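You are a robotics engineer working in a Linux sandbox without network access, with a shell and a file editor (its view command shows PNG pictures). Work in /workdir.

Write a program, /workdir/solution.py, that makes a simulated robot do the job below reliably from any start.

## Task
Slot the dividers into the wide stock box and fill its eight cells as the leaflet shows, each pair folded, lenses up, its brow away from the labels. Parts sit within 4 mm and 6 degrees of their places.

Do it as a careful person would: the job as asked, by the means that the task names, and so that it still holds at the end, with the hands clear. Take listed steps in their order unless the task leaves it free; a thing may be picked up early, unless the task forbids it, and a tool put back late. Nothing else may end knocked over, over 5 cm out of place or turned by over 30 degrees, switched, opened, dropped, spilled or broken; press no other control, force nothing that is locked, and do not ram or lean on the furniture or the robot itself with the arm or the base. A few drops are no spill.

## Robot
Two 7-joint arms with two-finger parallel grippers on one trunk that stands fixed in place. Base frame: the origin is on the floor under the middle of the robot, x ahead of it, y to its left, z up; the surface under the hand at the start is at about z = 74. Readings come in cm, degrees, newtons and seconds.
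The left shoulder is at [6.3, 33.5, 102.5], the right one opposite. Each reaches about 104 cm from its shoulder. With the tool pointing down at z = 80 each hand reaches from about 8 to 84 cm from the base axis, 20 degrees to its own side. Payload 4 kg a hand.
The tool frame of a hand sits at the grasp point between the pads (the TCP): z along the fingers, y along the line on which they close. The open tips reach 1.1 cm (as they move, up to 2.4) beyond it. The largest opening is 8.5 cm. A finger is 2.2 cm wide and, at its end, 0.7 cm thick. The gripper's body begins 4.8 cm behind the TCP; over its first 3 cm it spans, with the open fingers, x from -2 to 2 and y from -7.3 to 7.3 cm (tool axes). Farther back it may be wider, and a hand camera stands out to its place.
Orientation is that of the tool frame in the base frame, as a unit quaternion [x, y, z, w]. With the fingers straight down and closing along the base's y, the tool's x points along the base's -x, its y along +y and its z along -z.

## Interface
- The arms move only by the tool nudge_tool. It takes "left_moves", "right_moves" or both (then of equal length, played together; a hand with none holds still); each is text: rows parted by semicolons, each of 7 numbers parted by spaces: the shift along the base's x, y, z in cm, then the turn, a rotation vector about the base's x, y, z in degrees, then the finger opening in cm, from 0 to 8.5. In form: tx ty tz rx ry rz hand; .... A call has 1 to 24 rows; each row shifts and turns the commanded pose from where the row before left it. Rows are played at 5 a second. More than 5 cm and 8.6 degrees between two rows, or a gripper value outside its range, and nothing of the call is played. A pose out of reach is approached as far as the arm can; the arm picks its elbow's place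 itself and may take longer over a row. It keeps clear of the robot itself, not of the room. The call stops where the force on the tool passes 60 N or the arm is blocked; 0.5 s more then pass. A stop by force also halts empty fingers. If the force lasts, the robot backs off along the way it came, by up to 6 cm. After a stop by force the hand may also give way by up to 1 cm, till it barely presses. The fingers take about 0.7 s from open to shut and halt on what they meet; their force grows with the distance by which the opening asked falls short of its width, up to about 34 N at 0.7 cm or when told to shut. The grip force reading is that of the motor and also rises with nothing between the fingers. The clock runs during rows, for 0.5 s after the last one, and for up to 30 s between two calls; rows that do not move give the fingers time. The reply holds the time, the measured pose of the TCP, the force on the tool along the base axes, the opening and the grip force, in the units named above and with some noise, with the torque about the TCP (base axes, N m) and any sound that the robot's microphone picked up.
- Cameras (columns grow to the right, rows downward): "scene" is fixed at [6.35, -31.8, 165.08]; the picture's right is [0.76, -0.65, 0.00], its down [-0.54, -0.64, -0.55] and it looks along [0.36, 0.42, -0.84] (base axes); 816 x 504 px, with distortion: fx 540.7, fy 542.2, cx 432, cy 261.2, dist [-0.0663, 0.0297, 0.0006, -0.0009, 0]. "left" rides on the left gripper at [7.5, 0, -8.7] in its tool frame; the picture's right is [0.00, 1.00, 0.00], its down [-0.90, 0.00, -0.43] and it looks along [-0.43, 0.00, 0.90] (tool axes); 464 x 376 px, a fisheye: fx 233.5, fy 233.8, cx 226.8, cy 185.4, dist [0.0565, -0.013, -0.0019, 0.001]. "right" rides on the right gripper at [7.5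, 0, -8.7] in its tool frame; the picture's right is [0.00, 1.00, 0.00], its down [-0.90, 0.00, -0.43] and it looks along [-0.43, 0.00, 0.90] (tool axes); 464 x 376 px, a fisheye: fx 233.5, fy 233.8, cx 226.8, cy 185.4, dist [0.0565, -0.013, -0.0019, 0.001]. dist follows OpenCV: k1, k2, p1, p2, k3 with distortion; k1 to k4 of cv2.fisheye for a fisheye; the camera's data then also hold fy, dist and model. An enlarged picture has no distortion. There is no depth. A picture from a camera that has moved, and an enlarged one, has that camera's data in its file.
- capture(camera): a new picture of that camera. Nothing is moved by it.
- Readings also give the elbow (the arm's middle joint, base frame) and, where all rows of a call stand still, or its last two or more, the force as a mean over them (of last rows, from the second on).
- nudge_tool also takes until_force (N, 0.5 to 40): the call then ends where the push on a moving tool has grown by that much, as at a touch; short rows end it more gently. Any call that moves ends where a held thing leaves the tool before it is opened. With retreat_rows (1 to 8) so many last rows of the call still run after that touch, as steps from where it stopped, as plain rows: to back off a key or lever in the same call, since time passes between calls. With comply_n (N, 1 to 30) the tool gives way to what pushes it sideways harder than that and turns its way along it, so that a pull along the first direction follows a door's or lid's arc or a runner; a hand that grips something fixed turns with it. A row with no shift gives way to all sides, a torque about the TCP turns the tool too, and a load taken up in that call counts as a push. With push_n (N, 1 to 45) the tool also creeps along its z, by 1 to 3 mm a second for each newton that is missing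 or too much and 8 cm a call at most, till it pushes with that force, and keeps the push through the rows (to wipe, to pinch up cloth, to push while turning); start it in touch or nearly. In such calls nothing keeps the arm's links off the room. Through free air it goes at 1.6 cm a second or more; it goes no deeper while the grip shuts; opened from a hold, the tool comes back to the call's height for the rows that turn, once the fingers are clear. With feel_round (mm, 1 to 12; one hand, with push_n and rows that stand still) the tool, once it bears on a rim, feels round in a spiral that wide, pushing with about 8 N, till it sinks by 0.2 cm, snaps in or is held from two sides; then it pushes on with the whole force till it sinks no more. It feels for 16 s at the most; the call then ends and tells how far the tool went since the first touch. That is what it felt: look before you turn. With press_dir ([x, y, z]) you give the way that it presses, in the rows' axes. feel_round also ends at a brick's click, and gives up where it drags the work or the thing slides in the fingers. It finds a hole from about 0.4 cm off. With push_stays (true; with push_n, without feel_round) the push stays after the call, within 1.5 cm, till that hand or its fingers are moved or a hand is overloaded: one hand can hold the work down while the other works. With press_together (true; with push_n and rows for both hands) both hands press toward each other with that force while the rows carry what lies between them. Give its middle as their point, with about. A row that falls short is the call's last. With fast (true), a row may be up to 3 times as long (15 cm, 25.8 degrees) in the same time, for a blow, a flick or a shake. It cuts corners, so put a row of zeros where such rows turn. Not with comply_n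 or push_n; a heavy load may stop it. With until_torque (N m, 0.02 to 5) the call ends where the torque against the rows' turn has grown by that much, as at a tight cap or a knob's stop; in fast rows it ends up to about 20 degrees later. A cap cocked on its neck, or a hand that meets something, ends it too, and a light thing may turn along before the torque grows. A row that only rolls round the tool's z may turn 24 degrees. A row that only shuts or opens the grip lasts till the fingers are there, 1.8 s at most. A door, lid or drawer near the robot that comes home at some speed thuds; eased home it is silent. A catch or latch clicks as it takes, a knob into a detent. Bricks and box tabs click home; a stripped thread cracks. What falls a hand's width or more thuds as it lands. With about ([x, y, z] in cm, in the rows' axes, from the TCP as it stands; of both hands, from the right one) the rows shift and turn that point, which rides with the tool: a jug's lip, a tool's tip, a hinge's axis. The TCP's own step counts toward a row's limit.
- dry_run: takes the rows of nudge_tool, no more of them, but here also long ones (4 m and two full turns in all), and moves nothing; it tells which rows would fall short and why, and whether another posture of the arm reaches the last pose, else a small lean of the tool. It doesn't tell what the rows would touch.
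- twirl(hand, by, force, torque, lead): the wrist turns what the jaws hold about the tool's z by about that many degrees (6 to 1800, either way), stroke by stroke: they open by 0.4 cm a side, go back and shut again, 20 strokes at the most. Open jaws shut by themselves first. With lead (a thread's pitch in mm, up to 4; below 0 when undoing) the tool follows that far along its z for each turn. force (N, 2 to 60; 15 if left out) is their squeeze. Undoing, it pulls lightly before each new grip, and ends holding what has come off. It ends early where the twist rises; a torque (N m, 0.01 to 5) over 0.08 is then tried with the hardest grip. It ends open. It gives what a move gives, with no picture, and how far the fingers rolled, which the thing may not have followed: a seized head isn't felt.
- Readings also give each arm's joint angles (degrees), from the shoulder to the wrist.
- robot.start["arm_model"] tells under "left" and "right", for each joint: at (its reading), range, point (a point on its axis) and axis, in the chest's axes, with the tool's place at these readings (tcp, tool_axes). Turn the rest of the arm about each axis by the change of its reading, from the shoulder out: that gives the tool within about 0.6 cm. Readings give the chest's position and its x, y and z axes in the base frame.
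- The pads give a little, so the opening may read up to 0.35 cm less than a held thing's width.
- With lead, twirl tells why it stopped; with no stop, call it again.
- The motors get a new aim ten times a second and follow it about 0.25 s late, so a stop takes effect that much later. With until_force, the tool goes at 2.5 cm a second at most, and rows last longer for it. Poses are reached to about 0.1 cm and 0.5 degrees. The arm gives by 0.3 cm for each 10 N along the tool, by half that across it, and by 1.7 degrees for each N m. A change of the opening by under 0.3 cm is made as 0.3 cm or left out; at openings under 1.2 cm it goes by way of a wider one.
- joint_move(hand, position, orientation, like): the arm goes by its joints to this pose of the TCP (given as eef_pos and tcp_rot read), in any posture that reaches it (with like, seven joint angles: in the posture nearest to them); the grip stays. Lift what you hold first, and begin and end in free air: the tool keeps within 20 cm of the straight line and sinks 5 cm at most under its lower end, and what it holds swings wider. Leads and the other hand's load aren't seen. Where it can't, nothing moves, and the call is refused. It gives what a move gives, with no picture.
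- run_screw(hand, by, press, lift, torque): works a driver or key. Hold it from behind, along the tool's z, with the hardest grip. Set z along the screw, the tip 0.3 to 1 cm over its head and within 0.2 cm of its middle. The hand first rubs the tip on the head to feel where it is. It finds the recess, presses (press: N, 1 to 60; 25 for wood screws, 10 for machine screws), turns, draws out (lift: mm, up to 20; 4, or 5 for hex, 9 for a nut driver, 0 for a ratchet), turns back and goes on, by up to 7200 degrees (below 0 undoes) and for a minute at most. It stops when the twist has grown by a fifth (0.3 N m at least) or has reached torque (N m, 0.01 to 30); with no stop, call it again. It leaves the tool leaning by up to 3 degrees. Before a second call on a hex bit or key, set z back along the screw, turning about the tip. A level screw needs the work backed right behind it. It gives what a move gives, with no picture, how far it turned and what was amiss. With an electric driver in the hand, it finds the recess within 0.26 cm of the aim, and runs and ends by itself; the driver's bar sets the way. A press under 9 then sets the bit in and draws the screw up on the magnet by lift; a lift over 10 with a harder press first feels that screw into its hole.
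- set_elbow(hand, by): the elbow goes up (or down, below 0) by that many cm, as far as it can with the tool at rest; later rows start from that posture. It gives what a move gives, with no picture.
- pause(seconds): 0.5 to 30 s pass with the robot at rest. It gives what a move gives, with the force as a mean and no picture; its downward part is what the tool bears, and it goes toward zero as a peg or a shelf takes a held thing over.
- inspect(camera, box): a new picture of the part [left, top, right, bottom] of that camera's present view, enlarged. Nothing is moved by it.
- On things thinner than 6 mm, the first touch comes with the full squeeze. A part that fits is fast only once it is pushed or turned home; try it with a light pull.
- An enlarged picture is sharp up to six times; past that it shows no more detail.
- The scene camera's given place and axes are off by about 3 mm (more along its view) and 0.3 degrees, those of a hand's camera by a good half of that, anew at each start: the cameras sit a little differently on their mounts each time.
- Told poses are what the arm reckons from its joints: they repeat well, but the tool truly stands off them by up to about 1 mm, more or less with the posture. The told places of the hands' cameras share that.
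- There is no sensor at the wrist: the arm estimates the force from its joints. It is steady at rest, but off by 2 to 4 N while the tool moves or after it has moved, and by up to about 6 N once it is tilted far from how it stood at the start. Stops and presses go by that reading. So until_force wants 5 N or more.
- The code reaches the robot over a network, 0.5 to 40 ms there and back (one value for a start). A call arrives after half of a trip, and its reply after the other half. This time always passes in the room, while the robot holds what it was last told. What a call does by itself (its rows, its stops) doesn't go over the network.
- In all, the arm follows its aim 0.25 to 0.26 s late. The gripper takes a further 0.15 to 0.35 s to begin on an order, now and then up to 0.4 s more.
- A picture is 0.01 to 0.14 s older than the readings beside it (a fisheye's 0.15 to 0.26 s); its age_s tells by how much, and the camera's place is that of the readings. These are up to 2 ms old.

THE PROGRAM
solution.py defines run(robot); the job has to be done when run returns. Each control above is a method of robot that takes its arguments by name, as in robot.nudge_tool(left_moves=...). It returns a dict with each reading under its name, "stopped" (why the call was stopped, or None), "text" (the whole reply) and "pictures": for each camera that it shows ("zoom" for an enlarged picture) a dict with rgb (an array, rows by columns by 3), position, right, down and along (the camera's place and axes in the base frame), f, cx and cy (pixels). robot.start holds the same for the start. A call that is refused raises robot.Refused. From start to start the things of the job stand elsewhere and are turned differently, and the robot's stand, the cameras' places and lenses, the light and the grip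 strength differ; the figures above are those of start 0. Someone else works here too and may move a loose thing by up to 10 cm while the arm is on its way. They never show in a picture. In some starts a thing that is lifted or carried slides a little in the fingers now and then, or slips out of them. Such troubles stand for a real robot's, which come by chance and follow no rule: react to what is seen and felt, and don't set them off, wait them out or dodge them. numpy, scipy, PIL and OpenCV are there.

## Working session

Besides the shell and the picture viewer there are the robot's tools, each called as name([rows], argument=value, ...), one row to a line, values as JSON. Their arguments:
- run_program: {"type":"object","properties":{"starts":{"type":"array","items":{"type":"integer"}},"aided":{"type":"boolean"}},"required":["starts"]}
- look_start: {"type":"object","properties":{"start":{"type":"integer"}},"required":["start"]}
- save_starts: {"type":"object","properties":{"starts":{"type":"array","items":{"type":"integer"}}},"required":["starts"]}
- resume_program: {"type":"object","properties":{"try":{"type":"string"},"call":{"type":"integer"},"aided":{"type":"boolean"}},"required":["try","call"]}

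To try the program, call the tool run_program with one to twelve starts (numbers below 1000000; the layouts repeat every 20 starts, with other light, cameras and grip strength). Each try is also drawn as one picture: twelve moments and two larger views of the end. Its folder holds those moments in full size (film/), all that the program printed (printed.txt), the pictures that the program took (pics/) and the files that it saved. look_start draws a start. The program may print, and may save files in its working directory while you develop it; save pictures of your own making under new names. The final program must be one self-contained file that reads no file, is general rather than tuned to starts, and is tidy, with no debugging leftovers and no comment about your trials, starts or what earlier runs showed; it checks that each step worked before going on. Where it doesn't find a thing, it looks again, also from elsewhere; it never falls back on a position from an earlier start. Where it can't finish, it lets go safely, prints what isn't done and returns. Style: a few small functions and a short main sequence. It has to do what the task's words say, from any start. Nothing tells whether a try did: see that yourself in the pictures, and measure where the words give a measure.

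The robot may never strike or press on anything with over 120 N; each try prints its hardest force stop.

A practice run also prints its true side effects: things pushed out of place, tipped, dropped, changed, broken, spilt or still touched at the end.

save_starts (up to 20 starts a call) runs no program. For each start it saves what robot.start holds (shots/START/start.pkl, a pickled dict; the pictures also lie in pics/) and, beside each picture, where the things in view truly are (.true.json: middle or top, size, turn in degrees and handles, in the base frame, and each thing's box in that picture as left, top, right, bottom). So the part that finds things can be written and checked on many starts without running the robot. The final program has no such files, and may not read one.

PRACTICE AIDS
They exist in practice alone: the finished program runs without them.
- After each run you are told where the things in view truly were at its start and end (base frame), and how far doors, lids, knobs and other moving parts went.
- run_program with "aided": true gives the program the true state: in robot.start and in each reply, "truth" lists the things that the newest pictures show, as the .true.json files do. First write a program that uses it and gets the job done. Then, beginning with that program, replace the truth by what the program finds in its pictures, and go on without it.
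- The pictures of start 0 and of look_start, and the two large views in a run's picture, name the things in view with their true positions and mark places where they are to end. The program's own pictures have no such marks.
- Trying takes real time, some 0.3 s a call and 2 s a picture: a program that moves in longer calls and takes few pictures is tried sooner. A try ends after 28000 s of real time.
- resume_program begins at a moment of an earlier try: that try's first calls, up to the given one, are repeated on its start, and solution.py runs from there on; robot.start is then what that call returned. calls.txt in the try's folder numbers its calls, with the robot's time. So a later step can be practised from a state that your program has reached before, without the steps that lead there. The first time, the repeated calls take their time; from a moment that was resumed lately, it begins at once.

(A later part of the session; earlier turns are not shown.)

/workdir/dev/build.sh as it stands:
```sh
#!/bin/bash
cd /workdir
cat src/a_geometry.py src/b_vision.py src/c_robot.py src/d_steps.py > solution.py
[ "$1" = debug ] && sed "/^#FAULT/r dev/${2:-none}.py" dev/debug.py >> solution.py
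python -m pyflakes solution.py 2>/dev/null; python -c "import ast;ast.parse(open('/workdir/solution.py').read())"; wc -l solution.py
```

```bash
cd /workdir; cat src/c_robot.py
```

```text
# ---------------------------------------------------------------- moving

WIDE, PAIR_OPENING, DIVIDER_OPENING, LIFT = 8.5, 5.7, 1.4, 7.8
CAMERA, LINKS, WRIST = frame(7.5, 0, -8.7), (42.1, 31.4), 31
# The wrist's distance and bearing from the shoulder, the upper arm's lean, the wrist's bend and the tool's twist.
Posture = namedtuple('Posture', 'stretch bearing lean bend twist')


def cheapest(options, complaint):
    """The rest of the option that begins with the lowest cost."""
    cost, *rest = min(options, key=lambda option: option[0], default=[np.inf])
    if cost == np.inf:
        raise Failed(complaint)
    return rest


class Hand:
    """An arm with its gripper and its camera."""

    def __init__(self, robot, name):
        self.robot, self.name, self.side = robot, name, 1 if name == 'left' else -1
        self.shoulder, self.opening, self.source = np.array([6.3, 33.5 * self.side, 102.5]), WIDE, None
        self.read(robot.start)
        camera = np.eye(4)
        camera[:3] = np.transpose([robot.start['pictures'][name][k] for k in ('right', 'down', 'along', 'position')])
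        self.mount = inv(self.pose) @ camera

    def read(self, reply):
        self.pose = frame(*reply[self.name + '_eef_pos'])
        self.pose[:3, :3] = Rotation.from_quat(reply[self.name + '_tcp_rot']).as_matrix()
        self.width, self.joints, self.elbow = (reply[f'{self.name}_{k}'] for k in ('gripper_width', 'joint angles', 'elbow'))

    def view(self):
        return View(self.robot.capture(camera=self.name)['pictures'][self.name], self.pose, self.mount, self.width)

    def posture(self, T):
        """How the arm stands with its tool at T and its elbow up."""
        x, y, z = apply(T, [0, 0, -WRIST]) - self.shoulder
        stretch, bearing = norm([x, y, z]), np.degrees(np.arctan2(y, x))
        slope = np.degrees(np.arcsin(z / stretch))
        upper, fore = (np.degrees(np.arccos(np.clip((stretch ** 2 + a * a - b * b) / (2 * stretch * a), -1, 1)))
                       for a, b in (LINKS, LINKS[::-1]))
        ahead, aside, above = T[:3, 2] @ frame(yaw=bearing, pitch=fore - slope)[:3, :3]
        bend = np.degrees(np.arccos(ahead)) * (1 if -above > 0.5 * abs(aside) else -1)
        return Posture(stretch, bearing, 90 - slope - upper, bend, (yaw_of(T @ DOWN) - bearing + 180) % 360 - 180)

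    def strain(self, T):
        """0 for an easy pose, and 1 at the end of the reach or short of where the shoulder or the wrist flips."""
        stretch, _, lean, bend, twist = self.posture(T)
        return max(0, (stretch - 70.8) / 2, (28.5 - stretch) / 2, (13 - lean) / 4, (18 - bend) / 9, (bend - 106) / 6,
                   (abs(twist) - 140) / 22)

    def swing(self, T):
        """Goes to T by the joints, into the posture with the elbow up and the wrist unwound."""
        arm = self.posture(T)
        like = np.array([-arm.bearing * self.side, arm.lean, 0, 90, 0, arm.bend, -arm.twist * self.side])
        self.read(self.robot.joint_move(hand=self.name, position=T[:3, 3].tolist(), like=like.tolist(),
                                        orientation=Rotation.from_matrix(T[:3, :3]).as_quat().tolist()))

    def straighten(self):
        """Brings the arm back to that posture where it has drifted."""
        if min(self.joints[1], self.joints[5]) < 0:
            high = frame(*self.pose[:2, 3], TABLE + 26, yaw_of(self.pose @ DOWN), -10) @ DOWN
            high[0, 3] = max(high[0, 3], 48)
            self.go(up(self.pose, high[2, 3] - self.pose[2, 3]))
            self.swing(high)
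        elif abs((self.elbow - self.shoulder) @ frame(yaw=self.posture(self.pose).bearing)[:3, 1]) > 10:
            self.read(self.robot.set_elbow(hand=self.name, by=20))

    def rows(self, A, B, step):
        """Rows from A to B that go round the shoulder and turn the tool the way that the wrist allows."""
        start, end = self.posture(A), self.posture(B)
        spin = np.radians([0, 0, end.bearing + end.twist - start.bearing - start.twist])
        rest = (Rotation.from_matrix(B[:3, :3] @ A[:3, :3].T) * Rotation.from_rotvec(-spin)).as_rotvec()
        for n in count(int(np.degrees(norm(spin) + norm(rest)) / 8) + 2):
            places = np.linspace(A[:3, 3], B[:3, 3], n) - self.shoulder
            radius = norm(places[:, :2], axis=1, keepdims=True)
            places[:, :2] *= np.maximum(min(radius[0, 0], radius[-1, 0], 42) / radius, 1)
            shifts = np.diff(places, axis=0)
            if norm(shifts, axis=1).max() < step:
                break
        turns = [Rotation.from_rotvec(rest * t) * Rotation.from_rotvec(spin * t) for t in np.linspace(0, 1, n)]
        return [[*shift, *(b * a.inv()).as_rotvec(degrees=True)] for shift, a, b in zip(shifts, turns, turns[1:])]

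    def play(self, rows, **limits):
        for i in range(0, len(rows), 24):
            text = '; '.join(' '.join(f'{v:.4f}' for v in (*row, self.opening)) for row in rows[i:i + 24])
            reply = self.robot.nudge_tool(**{self.name + '_moves': text}, **limits)
            self.read(reply)
            if reply['stopped']:
                return False
        return True

    def go(self, *poses, step=4.0, **limits):
        """Moves through these poses and tells whether it came to the last one without a stop."""
        rows = [row for A, B in zip((self.pose, *poses), poses) for row in self.rows(A, B, step)]
        return self.play(rows, **limits) and norm(self.pose[:3, 3] - poses[-1][:3, 3]) < 0.5

    def move(self, *poses, step=4.0):
        """Moves through free air and comes to rest."""
        if not self.go(*poses, poses[-1], step=step):
            raise Failed(f'the {self.name} hand was stopped on its way')

    def feel(self, *poses, force=7):
        """Goes down through these poses till it bears on something; returns the height that is left."""
        for _ in range(3):
            before = self.pose[2, 3]
            if self.go(*poses, step=0.8, until_force=force) or before - self.pose[2, 3] < 0.15:
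                break
            poses = [T for T in poses if T[2, 3] < self.pose[2, 3] + 0.05] or poses[-1:]
            if self.pose[2, 3] - poses[-1][2, 3] < 0.5:
                break
        return self.pose[2, 3] - poses[-1][2, 3]

    def grip(self, opening):
        self.opening = opening
        self.play([[0] * 6] * 3)

    def take(self, narrowest, widest):
        opening = self.opening
        self.grip(0)
        if not narrowest < self.width < widest:
            self.grip(opening)
            raise Failed('the fingers did not close on it')
        self.source = self.pose

    def let_go(self):
        """Opens just enough and backs out along the fingers."""
        self.source = None
        if not self.opening:
            self.grip(max(self.width + 0.55, DIVIDER_OPENING))
        if self.pose[2, 3] < TABLE + LIFT + 2:
            back = self.pose @ frame(z=-4)
            self.go(back, up(back, 4), step=2)

    def put_back(self):
        """Returns what the fingers still hold to where it was taken, or else sets it down where it is, and lets go."""
        if self.source is not None:
            self.grip(0)
            if self.width > 0.1:
                over = up(self.source, LIFT)
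                back = self.go(up(self.pose, max(0, over[2, 3] - self.pose[2, 3])), over)
                self.feel(self.source if back else up(self.pose, self.source[2, 3] - self.pose[2, 3]))
        self.let_go()


class Bench:
    """The two hands, of which one works at a time, and what they have seen."""

    def __init__(self, robot):
        self.hands = [Hand(robot, 'right'), Hand(robot, 'left')]
        self.hand, self.box, self.seated, self.views = self.hands[0], None, [], []
        self.seen, self.spares, self.spots, self.support = {}, {}, {}, 1

    def strain(self, hand, *poses):
        """A hand's highest strain at these poses; infinite out of reach, off the table or where the other one waits."""
        worst = 0
        for T in poses:
            tip, arm = hand.side * apply(inv(self.box) @ T, [[0, 0, 0], [0, 0, -45]])[:, 1]
            worst = max(worst, hand.strain(T), tip < -22.5, (arm - 46) / 5)
        return worst if worst < 1 else np.inf

    def rise(self, hand, height):
        if hand.pose[2, 3] < height - 2:
            hand.move(up(hand.pose, height - hand.pose[2, 3]), step=2)

    def park(self, hand):
        self.rise(hand, self.box[2, 3] + 8)
        y, z = apply(self.box, [40 - self.box[0, 3], 42 * hand.side, 14])[1:]
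        hand.move(up(hand.pose, max(0, z - hand.pose[2, 3])), frame(40, y, z + 2) @ DOWN)

    def travel(self, hand, opening, *poses, height=8.0):
        """Goes up to this height over the rim, across to the first pose and on through the others."""
        if hand is not self.hand:
            self.park(self.hand)
            self.hand = hand
        height += self.box[2, 3]
        self.rise(hand, height)
        hand.straighten()
        hand.opening = opening
        hand.move(*(up(T, height - T[2, 3]) for T in (hand.pose, poses[0]) if T[2, 3] < height - 0.5), *poses)

    def look(self, T, aside=0.0, height=21.0, hands=None):
        """A view from above T, heading along its x; the camera leans where the arm would not reach otherwise."""
        options = []
        for hand, lean, roll in product(hands or self.hands, (0, 15, -15, 30, -30, 45), (0, 15, -15)):
            eye = frame(*T[:3, 3], yaw_of(T)) @ frame(-height * np.tan(np.radians(lean)), aside, height)
            tool = eye @ frame(roll=roll - np.degrees(aside / height)) @ frame(pitch=-14 - lean) @ DOWN @ inv(CAMERA)
            cost = abs(lean) + 0.8 * abs(roll) + 10 * (hand is not self.hand) + 14 * self.strain(hand, tool)
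            options.append((cost, hand, tool))
        hand, tool = cheapest(options, 'no hand can look there')
        self.travel(hand, WIDE, tool)
        return self.glance()

    def glance(self):
        """A view from where the working hand is; over the box it also updates the box's pose."""
        view, self.support = self.hand.view(), 1
        x, y, z = apply(inv(self.box), view.eye)
        if abs(x) < 16 and abs(y) < 15.7 and z > 13:
            tops = np.vstack([RIM, *(TOPS[seat] for seat in self.seated)])
            self.support, T = fit_box(view, self.box, tops)
            if self.support < 0.9 and abs(x) < 10 and abs(y) < 9 and z > 18:
                self.support, T = best_of([(self.support + 0.05, T), search_box(view, self.box, tops)])
            if self.support > 0.8:
                self.box = T
        return view

    def aim(self):
        """A glance before something is lowered, which must not go into a box that has moved away."""
        view = self.glance()
        if self.support < 0.55:
            raise Failed('the box is not where it was')
        return view

    def recover(self):
        """Frees the hand after a step that failed, and finds the box again."""
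        self.hand.put_back()
        for x, y in ((0, 0), (5, -6), (5, 6), (-4, 0)):
            with suppress(Failed):
                self.look(self.box @ frame(x, y), height=24)
                if self.support > 0.8:
                    return
        raise Failed('the box is not to be seen')

    def find_box(self):
        for x, y, z in ((43, 17, 104), (50, 17, 110), (43, 32, 110)):
            for hand in self.hands:
                hand.swing(frame(x, y * hand.side, z, pitch=-12) @ DOWN)
                hand.grip(WIDE)
            around = frame(x, 0, TABLE + RIM_OVER_TABLE)
            support, T = best_of(search_box(hand.view(), around, RIM) for hand in self.hands)
            if support > 0.8:
                self.box = T
                return self.park(self.hands[1])
        raise Failed('the box is not to be seen')

    def calibrate(self, hand):
        """Finds how a camera sits on its hand, with the box's floor as the ground for the finger pads."""
        for x in (9, 7, 11):
            view = self.look(self.box @ frame(x, 4 * hand.side), height=20, hands=[hand])
            hand.mount = inv(hand.pose) @ camera_from_pads(view, hand.pose)
            support, T = search_box(self.look(self.box @ frame(x - 7), height=22, hands=[hand]), self.box, RIM)
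            if support > 0.75:
                self.box = T
                return
        raise Failed(f'the {hand.name} camera does not confirm the box')

    def survey(self):
        """Looks over the whole table, each time from other places."""
        shift = np.random.default_rng().uniform(-4, 4, 2) if self.views else (0, 0)
        self.views = []
        for y, x in ((28, 2), (42, 2), (42, 16), (28, 16), (0, 16), (0, 2), (-28, 2), (-28, 16), (-42, 16), (-42, 2)):
            with suppress(Failed):
                self.views.append(self.look(self.box @ frame(x + shift[0], y + shift[1] * (abs(y) < 40)), height=24))
```

```bash
cd /workdir; cat src/d_steps.py; cat dev/debug.py; cat dev/brief.sh; cat dev/fault_aim.py
```

```text
# ---------------------------------------------------------------- the dividers

ATTEMPTS = 7
FINGERTIP = frame(z=-2.4)


def next_spare(bench, kind):
    """The rough pose of the divider of this kind that stands nearest to the box."""
    if not bench.spares.get(kind):
        if kind in bench.spares:
            bench.survey()
        missing = sum(seat[0] == kind and seat not in bench.seated for seat in SEATS)
        found = search_dividers(bench.views, bench.box, kind)[:missing]
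        bench.spares[kind] = sorted(found, key=lambda T: norm(difference(bench.box, T)[:2]))
    if not bench.spares[kind]:
        raise Failed('none is to be seen')
    return bench.spares[kind].pop(0)


def plan_divider(bench, kind, T, seat):
    """A hand, which way round it faces along the divider, and its grasp, clear of the crossing dividers."""
    options = []
    shifts = (0, -3, 3, -6, -8) if kind == 'brown' else (-2.2, 2.7, -6, 6, -9)
    for hand, yaw, shift, pitch in product(bench.hands, (0, 180), shifts, (15, 5, 25, 35)):
        facing, grasp = frame(yaw=yaw), frame(shift, 0, -2, pitch=-pitch) @ DOWN @ FINGERTIP
        poses = [up(place @ facing @ grasp, height) for place in (T, seat) for height in (0, LIFT)]
        cost = abs(shift) + abs(pitch - 15) / 8 + max(abs(hand.posture(P).twist) for P in poses) / 40
        options.append((cost + (hand is not bench.hand) + 4 * bench.strain(hand, *poses), hand, facing, grasp))
    return cheapest(options, 'no hand reaches both it and its place')


def stands_at(T, place, length, rise=0.65):
    """Whether both ends of a divider are where they would be in this place."""
    _, y, z = apply(inv(place) @ T, [[-length / 2, 0, 0], [length / 2, 0, 0]]).T
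    return abs(y).max() < 0.45 and -1.2 < z.min() and z.max() < rise


def locate_divider(bench, kind, T, hand):
    """The pose of the divider near T, from one view beside it and one straight over it."""
    length, inside, y = DIVIDER_LENGTH[kind], in_box(bench.box, T), (inv(bench.box) @ T)[1, 3]
    open_side = -bench.box[:3, 0] if kind == 'white' else bench.box[:3, 1] * (-1 if inside and y < -5 else 1)
    side, hands, slack = np.sign(T[:3, 1] @ open_side), None if inside else [hand], 0.6 if inside else 1.1
    for aside, height in ((10, 20), (8, 19), (12, 23)):
        with suppress(Failed):
            beside = bench.look(T @ frame(0 if inside else length / 2), side * aside, height, hands)
            over = sight_plane(bench.look(T, 0, height, hands), T, length, -slack, slack)
            top = bench.box[2, 3] + DIVIDER_HEIGHT - (BOX_DEPTH if inside else RIM_OVER_BOARD)
            level = divider_in_planes(T, length, [over, (0, 0, 1, -top)])
            found = divider_in_planes(T, length, [over, sight_plane(beside, level, length, *sorted([0.6 * side, -2 * side]))])
            if inside:
                return found
            if -1.5 < found[2, 3] - top < 2.5:
                return (level if stands_at(found, level, length, 0.95) else found) @ frame(divider_shift(beside, found, length))
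    raise Failed('it does not stand where it was')


def take_divider(bench, hand, T, grasp):
    """Lifts the divider and returns the grasp as it came about."""
    tool = T @ grasp
    bench.travel(hand, DIVIDER_OPENING, up(tool, 7), up(tool, 3))
    if hand.feel(up(tool, 2.8), tool) > 1.25:
        raise Failed('the fingers did not come down beside it')
    hand.take(0.1, 0.6)
    hand.move(up(hand.source, LIFT), step=2)
    return grasp @ offset(difference(tool, hand.source) * [1, 0, 1, 0, 1, 0])  # the pads centre and square it


def insert_divider(bench, kind, place, facing, grasp):
    """Lets one end in first, leans it on its wall and levels the other end in; tells whether it entered."""
    hand, tilt, shift = bench.hand, np.degrees(1.7 / DIVIDER_LENGTH[kind]), (grasp @ inv(FINGERTIP))[0, 3]
    low = -np.sign(shift if abs(shift) > 1 else facing[0, 0])
    short = 0.4 if place in ('left', 'right') else -0.2  # next to a wall the fingers need the room over the rim
    hand.move(up(bench.box @ SEATS[kind, place] @ facing @ grasp, LIFT - 0.4))
    bench.aim()
    foot = bench.box @ SEATS[kind, place] @ facing @ frame(z=-DIVIDER_HEIGHT)
    way = [foot @ frame(low * x, 0, z, pitch=low * pitch) @ frame(z=DIVIDER_HEIGHT) @ grasp for x, z, pitch in (
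        (-0.2, 6.5, tilt), (-0.2, 3.25, tilt), (0.2, 3.25, tilt), (0.2, 2.3, 0), (0.1, 2, 0), (0.1, short, 0))]
    hand.move(way[0])
    return hand.feel(*way) + short < 1.9 and hand.width > 0.1


def press_divider(bench, kind, T, seat):
    """Presses a divider that hangs in its seat down with shut fingers, where it stands highest."""
    x, options = np.clip(-6 * pitch_of(inv(seat) @ T), -9, 9) * DIVIDER_LENGTH[kind] / 24, []
    for hand, yaw, pitch in product(bench.hands, (0, 180), (5, 20, 35)):
        tool = seat @ frame(x, 0, np.sin(np.radians(pitch)) - 0.2, yaw, -pitch) @ DOWN @ FINGERTIP
        options.append((pitch / 30 + (hand is not bench.hand) + bench.strain(hand, tool, up(tool, LIFT)), hand, tool))
    hand, tool = cheapest(options, 'no hand can press it down')
    bench.travel(hand, 0, up(tool, LIFT), up(tool, 4.5))
    hand.feel(up(tool, 4.3), tool, force=15)


def slot_divider(bench, kind, place):
    """Brings a divider to its seat and measures that it stands there."""
    T, rack, presses, length = None, None, 0, DIVIDER_LENGTH[kind]
    for _ in range(ATTEMPTS):
        try:
            rough, T = next_spare(bench, kind) if T is None else T, None
            hand, facing, grasp = plan_divider(bench, kind, rough, bench.box @ SEATS[kind, place])
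            T = locate_divider(bench, kind, rough @ facing, hand) @ facing
            seat = bench.box @ SEATS[kind, place]
            if stands_at(T, seat, length):
                return bench.seated.append((kind, place))
            if stands_at(T, seat, length, rise=3.6) and (presses := presses + 1) % 3:
                press_divider(bench, kind, T, seat)
            else:
                rack = rack if in_box(bench.box, T) else T
                grasp = take_divider(bench, hand, T @ facing, grasp)
                if not insert_divider(bench, kind, place, facing, grasp):
                    T, hand.source = rack, rack @ facing @ grasp
                    raise Failed('it did not go down')
                hand.let_go()
            T = bench.box @ SEATS[kind, place]
        except Failed as failure:
            print(f'{place} {kind} divider: {failure}')
            bench.recover()
    raise Failed(f'the {place} {kind} divider is not in its place')


# ---------------------------------------------------------------- the glasses

TIP, DEPTH, JAW, CARRY = 2.05, 1.0, PAIR_OPENING / 2, 4.8
# Pad, rib, links and body with camera, in the tool's axes: x from, x to, |y| from, |y| to, and z of the front face.
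GRIPPER = np.array([(-1.1, 1.1, JAW, JAW + 0.75, TIP), (-0.75, 0.75, JAW, JAW + 1, TIP - 0.6),
                    (-2, 2, JAW, JAW + 3, TIP - 4.9), (-4.5, 10, -4.5, 4.5, -6.8)])
CORNERS = np.array([(x, y * side, part[4]) for part in GRIPPER[2:] for x in part[:2] for y in part[2:4] for side in (1, -1)] +
                   [(x, y, -31) for x in (-5, 5) for y in (-5, 5)])


def distances(tool, points):
    """How far each point stays from the gripper as it comes in along its fingers to this pose."""
    x, y, z = apply(inv(tool), points).T[:, :, None]
    sides = GRIPPER[:, 0] - x, x - GRIPPER[:, 1], GRIPPER[:, 2] - abs(y), abs(y) - GRIPPER[:, 3], z - GRIPPER[:, 4]
    return np.max(sides, axis=0).min(1)


def crowding(bench, tool):
    """A cost for tilting the tool and for coming near the table, the cells' walls or the leaflet behind the racks."""
    tool = inv(bench.box) @ tool
    x, y, z = apply(tool, CORNERS).T
    walls = WALLS[norm(WALLS - tool[:3, 3], axis=1) < 13]
    room = min(distances(tool, walls).min(initial=1) - 0.15, z.min() + RIM_OVER_BOARD - 0.5)
    leaflet = np.minimum(x - 26 - z / 2, (30 - abs(y)) / 2).max().clip(0, 5)
    return np.degrees(np.arccos(min(1, -tool[2, 2]))) / 20 + shortage(room) + leaflet / 2


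def shortage(room):
    return 8 * max(0.15 - room, 0) + 60 * max(-0.15 - room, 0)


def effort(bench, hand, tool):
    """A cost for the arm's posture at this pose of the tool, on its way there, and lifted."""
    strain = bench.strain(hand, tool, tool @ frame(z=-7), up(tool, LIFT))
    return 1.5 * strain + abs(hand.posture(tool).twist) / 150 + 0.15 * (hand is not bench.hand)


def pair_grasps(T, kind):
    """Costs and ways to take one lens between the nose gap and the outer rim, leaning away from the end of the cell."""
    lying = 15 * round(pitch_of(T) / 15)
    flat, upright = np.cos(np.radians(lying)), np.sin(np.radians(lying))
    for side, x, lean, pitch, flip in product((1, -1), (0, 0.5, -0.4), (7.5, 3, -12), range(-60, 61, 15), (0, 180)):
        depth = 0.55 + abs(lean + 3) / 23 - 0.9 * abs(np.sin(np.radians(pitch)) * flat)
        lens = frame(x - 1.3 + 0.6 * upright, 3.4 * side, 0.45, roll=lean * side)
        grasp = lens @ frame(pitch=pitch - lying) @ frame(yaw=flip) @ DOWN @ frame(z=depth - TIP)
        room = (distances(grasp, WIRES[kind][:, :3]) - WIRES[kind][:, 3]).min()
        unusual = 0.6 * (x != 0) + 3 * max(-x * upright, 0) + (lean != 7.5) + 0.7 * (side < 0)
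        yield shortage(room + 0.15) + unusual, grasp


def resting_places(bench, name, T):
    """Costs and places for a pair that cannot go to its cell in one grasp: on a freed spot, or righted in place."""
    balls, spine = WIRES[name[1]], np.outer(np.linspace(-5, 5, 5), [0, 1, 0])
    others = [bench.seen[other] if other in bench.seen else next(sightings(bench, other), bench.box)
              for other in CELLS if other != name]
    taken = cKDTree(np.vstack([apply(S, spine) for S in others]))
    spots = [(frame(*S[:3, 3], yaw_of(bench.box) + yaw), abs(yaw) / 180)
             for S in bench.spots.values() if abs(pitch_of(S)) < 10 for yaw in range(-135, 181, 45)]
    if abs(pitch_of(T)) > 35 and not in_box(bench.box, T):
        ground = (apply(T, balls[:, :3])[:, 2] - balls[:, 3]).min()
        spots += [(frame(*T[:2, 3], ground + PAIR_HEIGHT, yaw_of(T) + yaw), 1) for yaw in (0, 180)]
    pitches = (0, 25 * np.sign(pitch_of(T))) if abs(pitch_of(T)) < 135 else (90, -90, 105)
    for (spot, cost), pitch in product(spots, pitches):
        lying = frame(pitch=pitch) @ RESTING
        place = up(spot @ lying, (balls[:, 3] - apply(lying, balls[:, :3])[:, 2]).max() - PAIR_HEIGHT)
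        if taken.query(apply(place, spine))[0].min() > 6.5:
            yield cost + 0.5 * (pitch != 0) + norm(difference(T, place)[:3]) / 50, place


def plan_pair(bench, name, T, view, tried):
    """A hand, a grasp and a resting place for a pair; the place is None where it can go straight to its cell."""
    border = np.vstack([outline(view, colour) for colour in ROWS])
    others = view.ground(border[wire_gaps(view, border, T, WIRES[name[1]])[3] > 0.6], T[2, 3] + 0.4)
    others = others[norm(others - T[:3, 3], axis=1) < 12]
    picks = []
    for cost, grasp in pair_grasps(T, name[1]):
        cost += crowding(bench, T @ grasp) + min(np.sum(distances(T @ grasp, others) < 0.2) / 5, 4)
        cost += sum(norm(difference(grasp, old) / [1, 1, 1, 20, 20, 500]) < 0.3 for old in tried)
        picks += [(cost + effort(bench, hand, T @ grasp), hand, grasp) for hand in bench.hands if cost < 12]
    picks = sorted((pick for pick in picks if pick[0] < np.inf), key=lambda pick: pick[0])

    def options(picks, places):
        for (cost, hand, grasp), (extra, place) in product(picks, places):
            tool = (bench.box @ CELLS[name] if place is None else place) @ grasp
            if (cost := cost + effort(bench, hand, tool)) < np.inf and (crowded := crowding(bench, tool)) < 4:
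                yield cost + extra + crowded, hand, grasp, place
    return cheapest(list(options(picks, [(0, None)])) or options(picks[:40], resting_places(bench, name, T)),
                    'no hand can take it where it lies')


def sightings(bench, name):
    """Where the survey shows a pair like this one, the clearest first."""
    found = [search_pair(view, name, bench.box[2, 3] - RIM_OVER_BOARD + PAIR_HEIGHT) for view in bench.views]
    while (best := best_of(found))[0] > 0.3:
        yield best[1]
        found = [(score, T) for score, T in found if score and norm(difference(T, best[1])[:3]) > 4]


def places_to_look(bench, name):
    if name in bench.seen:
        yield bench.seen.pop(name)
    yield from sightings(bench, name)
    bench.survey()
    yield from sightings(bench, name)


def locate_pair(bench, name):
    """The pose of a pair, measured from straight above it, and that view."""
    for T in places_to_look(bench, name):
        for height in (21, 20, 19):
            with suppress(Failed):
                view = bench.look(frame(*T[:3, 3], yaw_of(bench.box)), height=height)
                score, found = search_pair(view, name, T[2, 3], T)
                if score < 0.4:
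                    break
                moved, T = norm(found[:3, 3] - T[:3, 3]), found
                if moved < 1.5 and score > 0.65:
                    bench.seen[name] = T
                    return T, view
    raise Failed('it is not to be seen')


def range_pair(bench, name, T, view):
    """The pose of a pair with more views from aside, since one view tells its height poorly."""
    spot = frame(*T[:3, 3], yaw_of(bench.box))
    views = [view, bench.look(spot, -10 * np.sign((inv(bench.box) @ T)[1, 3]), 19)]
    if abs(T[2, 2]) < 0.8:
        views.append(bench.look(spot @ frame(-10), height=20))
    starts = [frame(*unit(T[:3, 3] - view.eye) * farther) @ T for farther in (0, 1.5)]
    score, found = best_of(fit_pair(views, name, start, [1.5, 1.5, 1.5, 5, 4, 5], 1.2) for start in starts)
    if score < 0.35:
        raise Failed('it has moved')
    return found


def confirm_pair(hand, name, T):
    """The pose of a pair from close by; it has to be where it was seen from above."""
    score, found = fit_pair([hand.view()], name, T, [0.3, 0.3, 0.25, 2, 4, 3], 0.6)
    if score < 0.28 or norm(difference(T, found)[:3]) > 0.8:
        raise Failed('it has moved')
    return found


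def take_pair(bench, hand, name, T, grasp):
    bench.travel(hand, PAIR_OPENING, T @ grasp @ frame(z=-7), T @ grasp @ frame(z=-2.8))
    T = confirm_pair(hand, name, T)
    if hand.feel(T @ grasp @ frame(z=-2.6), T @ grasp) > 0.4:
        raise Failed('the fingers did not come down beside its lens')
    confirm_pair(hand, name, T)
    hand.take(4.3, 5.5)
    hand.move(up(hand.pose, bench.box[2, 3] + CARRY - T[2, 3]), step=2)


def held_grasps(view, hand, name, grasp):
    """The grasp as the camera shows it, and the same with the pair's sag between the pads partly left uncorrected."""
    pads = frame(z=TIP - DEPTH)
    starts = [hand.pose @ pads @ frame(pitch=sag) @ inv(grasp @ pads) for sag in (0, 20, -20, 45, -45)]
    score, T = best_of(fit_pair([view], name, T, [0.5, 0.3, 0.5, 5, 15, 5], 0.7) for T in starts)
    actual = inv(T) @ hand.pose if score > 0.4 else grasp
    sag = difference(grasp, actual)[4]
    return [actual @ pads @ frame(pitch=-sag * share) @ inv(pads) for share in (0, 0.5, 1)]


def set_pair_down(bench, name, grasp, place):
    """Lowers the held pair by touch into its cell, or onto a resting place."""
    hand = bench.hand
    for _ in range(3):
        target = bench.box @ CELLS[name] if place is None else place
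        over = up(target @ grasp, bench.box[2, 3] + CARRY - target[2, 3])
        hand.move(up(hand.pose, max(0, over[2, 3] - hand.pose[2, 3])), over)
        grasps = held_grasps(bench.aim(), hand, name, grasp)
        target = bench.box @ CELLS[name] if place is None else place
        tools = [(6 * abs(x), target @ frame(x) @ actual) for x in np.arange(-3, 4) * 0.12 for actual in grasps]
        tool, = cheapest([(cost + crowding(bench, T), T) for cost, T in tools], 'the fingers find no room')
        hand.move(up(tool, 5.5))
        if hand.feel(up(tool, 5.3), up(tool, -0.1)) < (0.8 if place is None else 1.5):
            bench.seen[name] = target
            return hand.let_go()
    raise Failed('it did not go down')


def is_home(T, cell, slack):
    x, y, z, roll, pitch, yaw = difference(cell, T)
    return norm([x, y]) < slack and abs(yaw) < 13 * slack and abs(z) < 0.9 and norm([roll, pitch]) < 7


def fill_cell(bench, name):
    """Brings a pair to its cell until it is measured to lie there; tells whether it does."""
    tried = []
    for attempt in range(ATTEMPTS):
        try:
            T, view = locate_pair(bench, name)
            if is_home(T, bench.box @ CELLS[name], 0.31 if attempt == 1 else 0.37):
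                return True
            T = range_pair(bench, name, T, view)
            hand, grasp, place = plan_pair(bench, name, T, view, tried)
            tried.append(grasp)
            if not in_box(bench.box, T):
                bench.spots.setdefault(name, T)
            take_pair(bench, hand, name, T, grasp)
            set_pair_down(bench, name, grasp, place)
        except Failed as failure:
            print(f'{" ".join(name)}: {failure}')
            bench.recover()
    return False


# ---------------------------------------------------------------- the job

def do_job(bench):
    bench.find_box()
    for hand in bench.hands:
        bench.calibrate(hand)
    bench.survey()
    for kind, place in SEATS:
        slot_divider(bench, kind, place)
    for kind in COLUMNS:
        for name in [(colour, kind) for colour in ROWS if not fill_cell(bench, (colour, kind))]:
            fill_cell(bench, name)
    missing = [' '.join(name) for name in CELLS if not fill_cell(bench, name)]
    if missing:
        raise Failed('not in their cells: ' + ', '.join(missing))


def run(robot):
    bench = Bench(robot)
    try:
        do_job(bench)
        print('Done: all dividers and all pairs are in their places.')
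    except (Failed, robot.Refused) as failure:
        print(f'The box is not finished: {failure}.')
    with suppress(Failed, robot.Refused):
        bench.hand.put_back()
        if bench.box is not None:
            bench.park(bench.hand)


# ======== development wrapper
import builtins, pickle, time, traceback
class D: pass
class Cap(BaseException): pass
def print(*a): builtins.print('%6.1f' % D.t, *a, file=D.out, flush=True)
def _f(a, n=2): return '[' + ' '.join('%.*f' % (n, v) for v in np.ravel(a)) + ']'
class _Robot:
    def __init__(s, r): s.r, s.start, s.Refused, s.n = r, r.start, r.Refused, 0
    def __getattr__(s, n):
        def f(**k):
            if D.t > D.cap: raise Cap()
            r = getattr(s.r, n)(**k); s.n += 1; D.t = r.get('t', D.t); D.calls = s.n
            if n == 'capture':
                pic = dict(r['pictures'][k['camera']]); pic['png'] = cv2.imencode('.png', pic.pop('rgb')[:, :, ::-1])[1]
                D.truth = r.get('truth') or []
                h = [h for h in D.bench.hands if h.name == k['camera']][0]
                tag = [f.name for f in traceback.extract_stack() if f.name not in ('f', 'aim', 'view', 'glance', 'look', 'g', '<genexpr>', 'best_of')][-1]
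                D.log.append(dict(tag=tag, cur=D.cur, hand=h.name, pic=pic, tool=h.pose.copy(), mount=h.mount.copy(), box=D.bench.box, width=h.width, truth=D.truth, t=D.t, call=s.n))
                _note()
            else:
                D.reply = r
                if D.bench.box is not None: D.el = max(D.el, apply(inv(D.bench.box), r['left_elbow'])[1])
                h = D.bench.hand.name
                D.J.append((s.n, D.t, h, r[h + '_eef_pos'], r[h + '_tcp_rot'], r[h + '_joint angles'], r[h + '_elbow'], r[h + '_ft_force']))
                if n != 'nudge_tool' and D.t > 20: print('   ', n, h, _f(D.bench.hand.joints, 0), '->', _f(r[h + '_joint angles'], 0))
                if r['stopped']: print('    stop call', s.n, h, r[h + '_eef_pos'], 'F', r[h + '_ft_force'], 'w', r[h + '_gripper_width'], r['stopped'][11:110])
            return r
        return f
def _true(name, near):
    l = sorted([t for t in D.truth if t['name'] == name], key=lambda t: norm(np.array(t['centre']) - near))
    return l[0] if l else None
def _note():
    for t in D.truth:
        if t['name'] == 'wide stock box': D.box = frame(*t['centre'][:2], 78.4, (t['yaw'] + 45) % 90 - 45)
        if 'glasses' in t['name']:
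            o = D.known.get(t['name'])
            if o and t['name'] != D.cur and norm(np.subtract(o['centre'], t['centre'])) > 0.25: print('  TRUTH moved', t['name'], o['centre'], t['centre'], t['yaw'], t['tilt'])
            D.known[t['name']] = t
def _boxerr(): return _f(difference(D.box, D.bench.box)[[0, 1, 2, 5]]) if any(t['name'] == 'wide stock box' for t in D.truth) else ''
def _pairerr(name, T):
    t = _true(' '.join(name), T[:3, 3])
    if t is None: return ''
    return 'err ' + _f(np.r_[T[:3, 3] - t['centre'], (yaw_of(T) - t['yaw'] - 90 + 180) % 360 - 180]) + ' tilt %.0f/%.0f' % (np.degrees(np.arccos(T[2, 2])), t['tilt'])
def _wrap(owner, name, after=None, before=None):
    old = owner[name] if isinstance(owner, dict) else getattr(owner, name)
    def g(*a, **k):
        if before: before(*a, **k)
        r = old(*a, **k)
        if after: after(r, *a, **k)
        return r
    owner.__setitem__(name, g) if isinstance(owner, dict) else setattr(owner, name, g)
_G = globals()
def _cur(c): D.cur = c; print('==', c, 'call', D.calls)
def _div(T, bench, kind, rough, hand):
    t = _true(kind + ' divider', T[:3, 3] - [0, 0, 2.1]); s = ''
    if t: s = 'err ' + _f(apply(inv(T), np.add(t['centre'], [0, 0, 2.1]))) + ' true top %.1f tilt %d' % (t['foot_top_z'][1], t['tilt'])
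    E = inv(bench.box) @ T
    print('  divider at', _f(E[:3, 3]), 'yaw %.1f pitch %.1f' % (yaw_of(E), pitch_of(E)), 'from rough', _f(difference(rough, T)[:3]), s, 'box', _boxerr())
def _loc(r, bench, name):
    print('  located score %.2f' % D.score, 'to cell', _f(difference(bench.box @ CELLS[name], r[0])), _pairerr(name, r[0]), 'box', _boxerr())
def _fitbox(r, view, T, *a, **k):
    D.log[-1]['support'] = r[0]
    if r[0] < 0.7 and D.bench.box is not None and not a[1:]: print('    box support %.2f' % r[0], D.log[-1]['tag'], len(D.log) - 1)
def _score(r, *a): D.score = r[0]
def _best(r, *a): D.best = r
def _held(r, view, hand, name, grasp):
    print('  held score %.2f' % D.best[0], _f(difference(grasp, r[0])), 'w', hand.width, _pairerr(name, hand.pose @ inv(r[0])), 'box', _boxerr())
def _feel(r, hand, *p, **k):
    if abs(r) > 0.15: print('    feel left %.2f' % r, 'w', hand.width)
def _go(r, hand, *p, **k):
    if not r and not D.reply['stopped']: print('    SHORT', hand.name, _f(hand.pose[:3, 3]), _f(p[-1][:3, 3]), _f(hand.joints, 0), _f(hand.posture(p[-1]), 0))
def _plan(r, bench, name, T, *a):
    print('  plan', r[0].name, 'grasp', _f((r[1] @ frame(z=TIP - DEPTH))[:3, 3]), 'axis', _f(r[1][:3, 2]), 'flip', r[1][0, 0] < 0, 'place', None if r[2] is None else (_f((inv(bench.box) @ r[2])[:3, 3]), round(pitch_of(r[2]))))
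_wrap(_G, 'slot_divider', before=lambda b, k, p: _cur(k + ' divider ' + p))
_wrap(_G, 'fill_cell', before=lambda b, n: _cur(' '.join(n)))
_wrap(_G, 'locate_divider', _div)
_wrap(_G, 'stands_at', lambda r, T, P, L, *a, **k: abs(difference(P, T)[1]) < 2 and print('    ends', _f(apply(inv(P) @ T, [[-L / 2, 0, 0], [L / 2, 0, 0]])[:, 1:]), r))
_wrap(_G, 'plan_divider', lambda r, *a: print('  plan', r[0].name, 'yaw', round(yaw_of(r[1])), 'grasp', _f(r[2][:3, 3])))
_wrap(_G, 'locate_pair', _loc)
_wrap(_G, 'plan_pair', _plan)
_wrap(_G, 'range_pair', lambda r, b, n, T, v: print('  range %.2f' % D.score, _f(difference(T, r)), _pairerr(n, r)))
_wrap(_G, 'fit_box', _fitbox)
_wrap(_G, 'fit_pair', _score)
_wrap(_G, 'best_of', _best)
_wrap(_G, 'held_grasps', _held)
_wrap(_G, 'confirm_pair', lambda r, h, n, T: print('  confirm %.2f' % D.score, _f(difference(T, r)), _pairerr(n, r)))
_wrap(Hand, 'feel', _feel)
_wrap(Hand, 'go', _go)
_wrap(Bench, 'find_box', lambda r, b: print('box', _f(b.box[:3, 3]), '%.1f' % yaw_of(b.box), _boxerr()))
_wrap(Bench, 'calibrate', lambda r, b, h: print('calibrated', _f(b.box[:3, 3]), '%.1f' % yaw_of(b.box), _boxerr()))
_wrap(Bench, 'survey', lambda r, b: print('survey', len(b.views)))
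_wrap(Bench, '__init__', lambda r, b, robot: setattr(D, 'bench', b))
_wrap(_G, 'press_divider', lambda r, *a: print('  pressed'))
#FAULT
_run = run
def run(robot):
    D.out, D.t, D.log, D.truth, D.known, D.cur, D.box, D.el, D.calls = open('out.txt', 'w'), 0, [], [], {}, None, None, 0, 0
    D.cap, D.J = 1100, []
    t0, c0 = time.time(), time.process_time()
    try: _run(_Robot(robot))
    except Cap: print('TIME CAP')
    except Exception: print(traceback.format_exc())
    finally:
        print('real %.0f cpu %.0f calls %d pics %d elbow %.0f' % (time.time() - t0, time.process_time() - c0, D.calls, len(D.log), D.el))
        pickle.dump(D.log, open('log.pkl', 'wb')); pickle.dump(D.J, open('joints.pkl', 'wb'))
#!/bin/bash
grep -v '    ends\|^left_\|^right_\|^r$\|^[a-z_]*$' /workdir/runs/$1/out.txt | cut -c1-170 | sed 's/row [0-9]* (.* hand): the force.*//; s/ box $//; s/ t: .*//'
D.hit = set()
def _spoil(r, b):
    if 'divider' in D.cur and D.cur not in D.hit:
        D.hit.add(D.cur); k = len(D.hit); s = 1 if int(b.box[0, 3] * 10) % 2 else -1
        e = [(0, -0.25, 0.8 * s), (0, 0.3 * s, 0.7), (0.25 * s, 0.2, -0.9), (0.35 * s, 0, 0.4), (0, 0.45 * s, 0), (-0.2 * s, -0.3 * s, 0.6)][k - 1]
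        b.box = b.box @ frame(e[0], e[1], 0, e[2]); print('  SPOIL', e)
_wrap(Bench, 'aim', _spoil)
def _stop(*a): raise Cap()
_wrap(_G, 'fill_cell', before=_stop)
```

```bash
cd /workdir; dev/build.sh debug
```

```text
1168 solution.py
```

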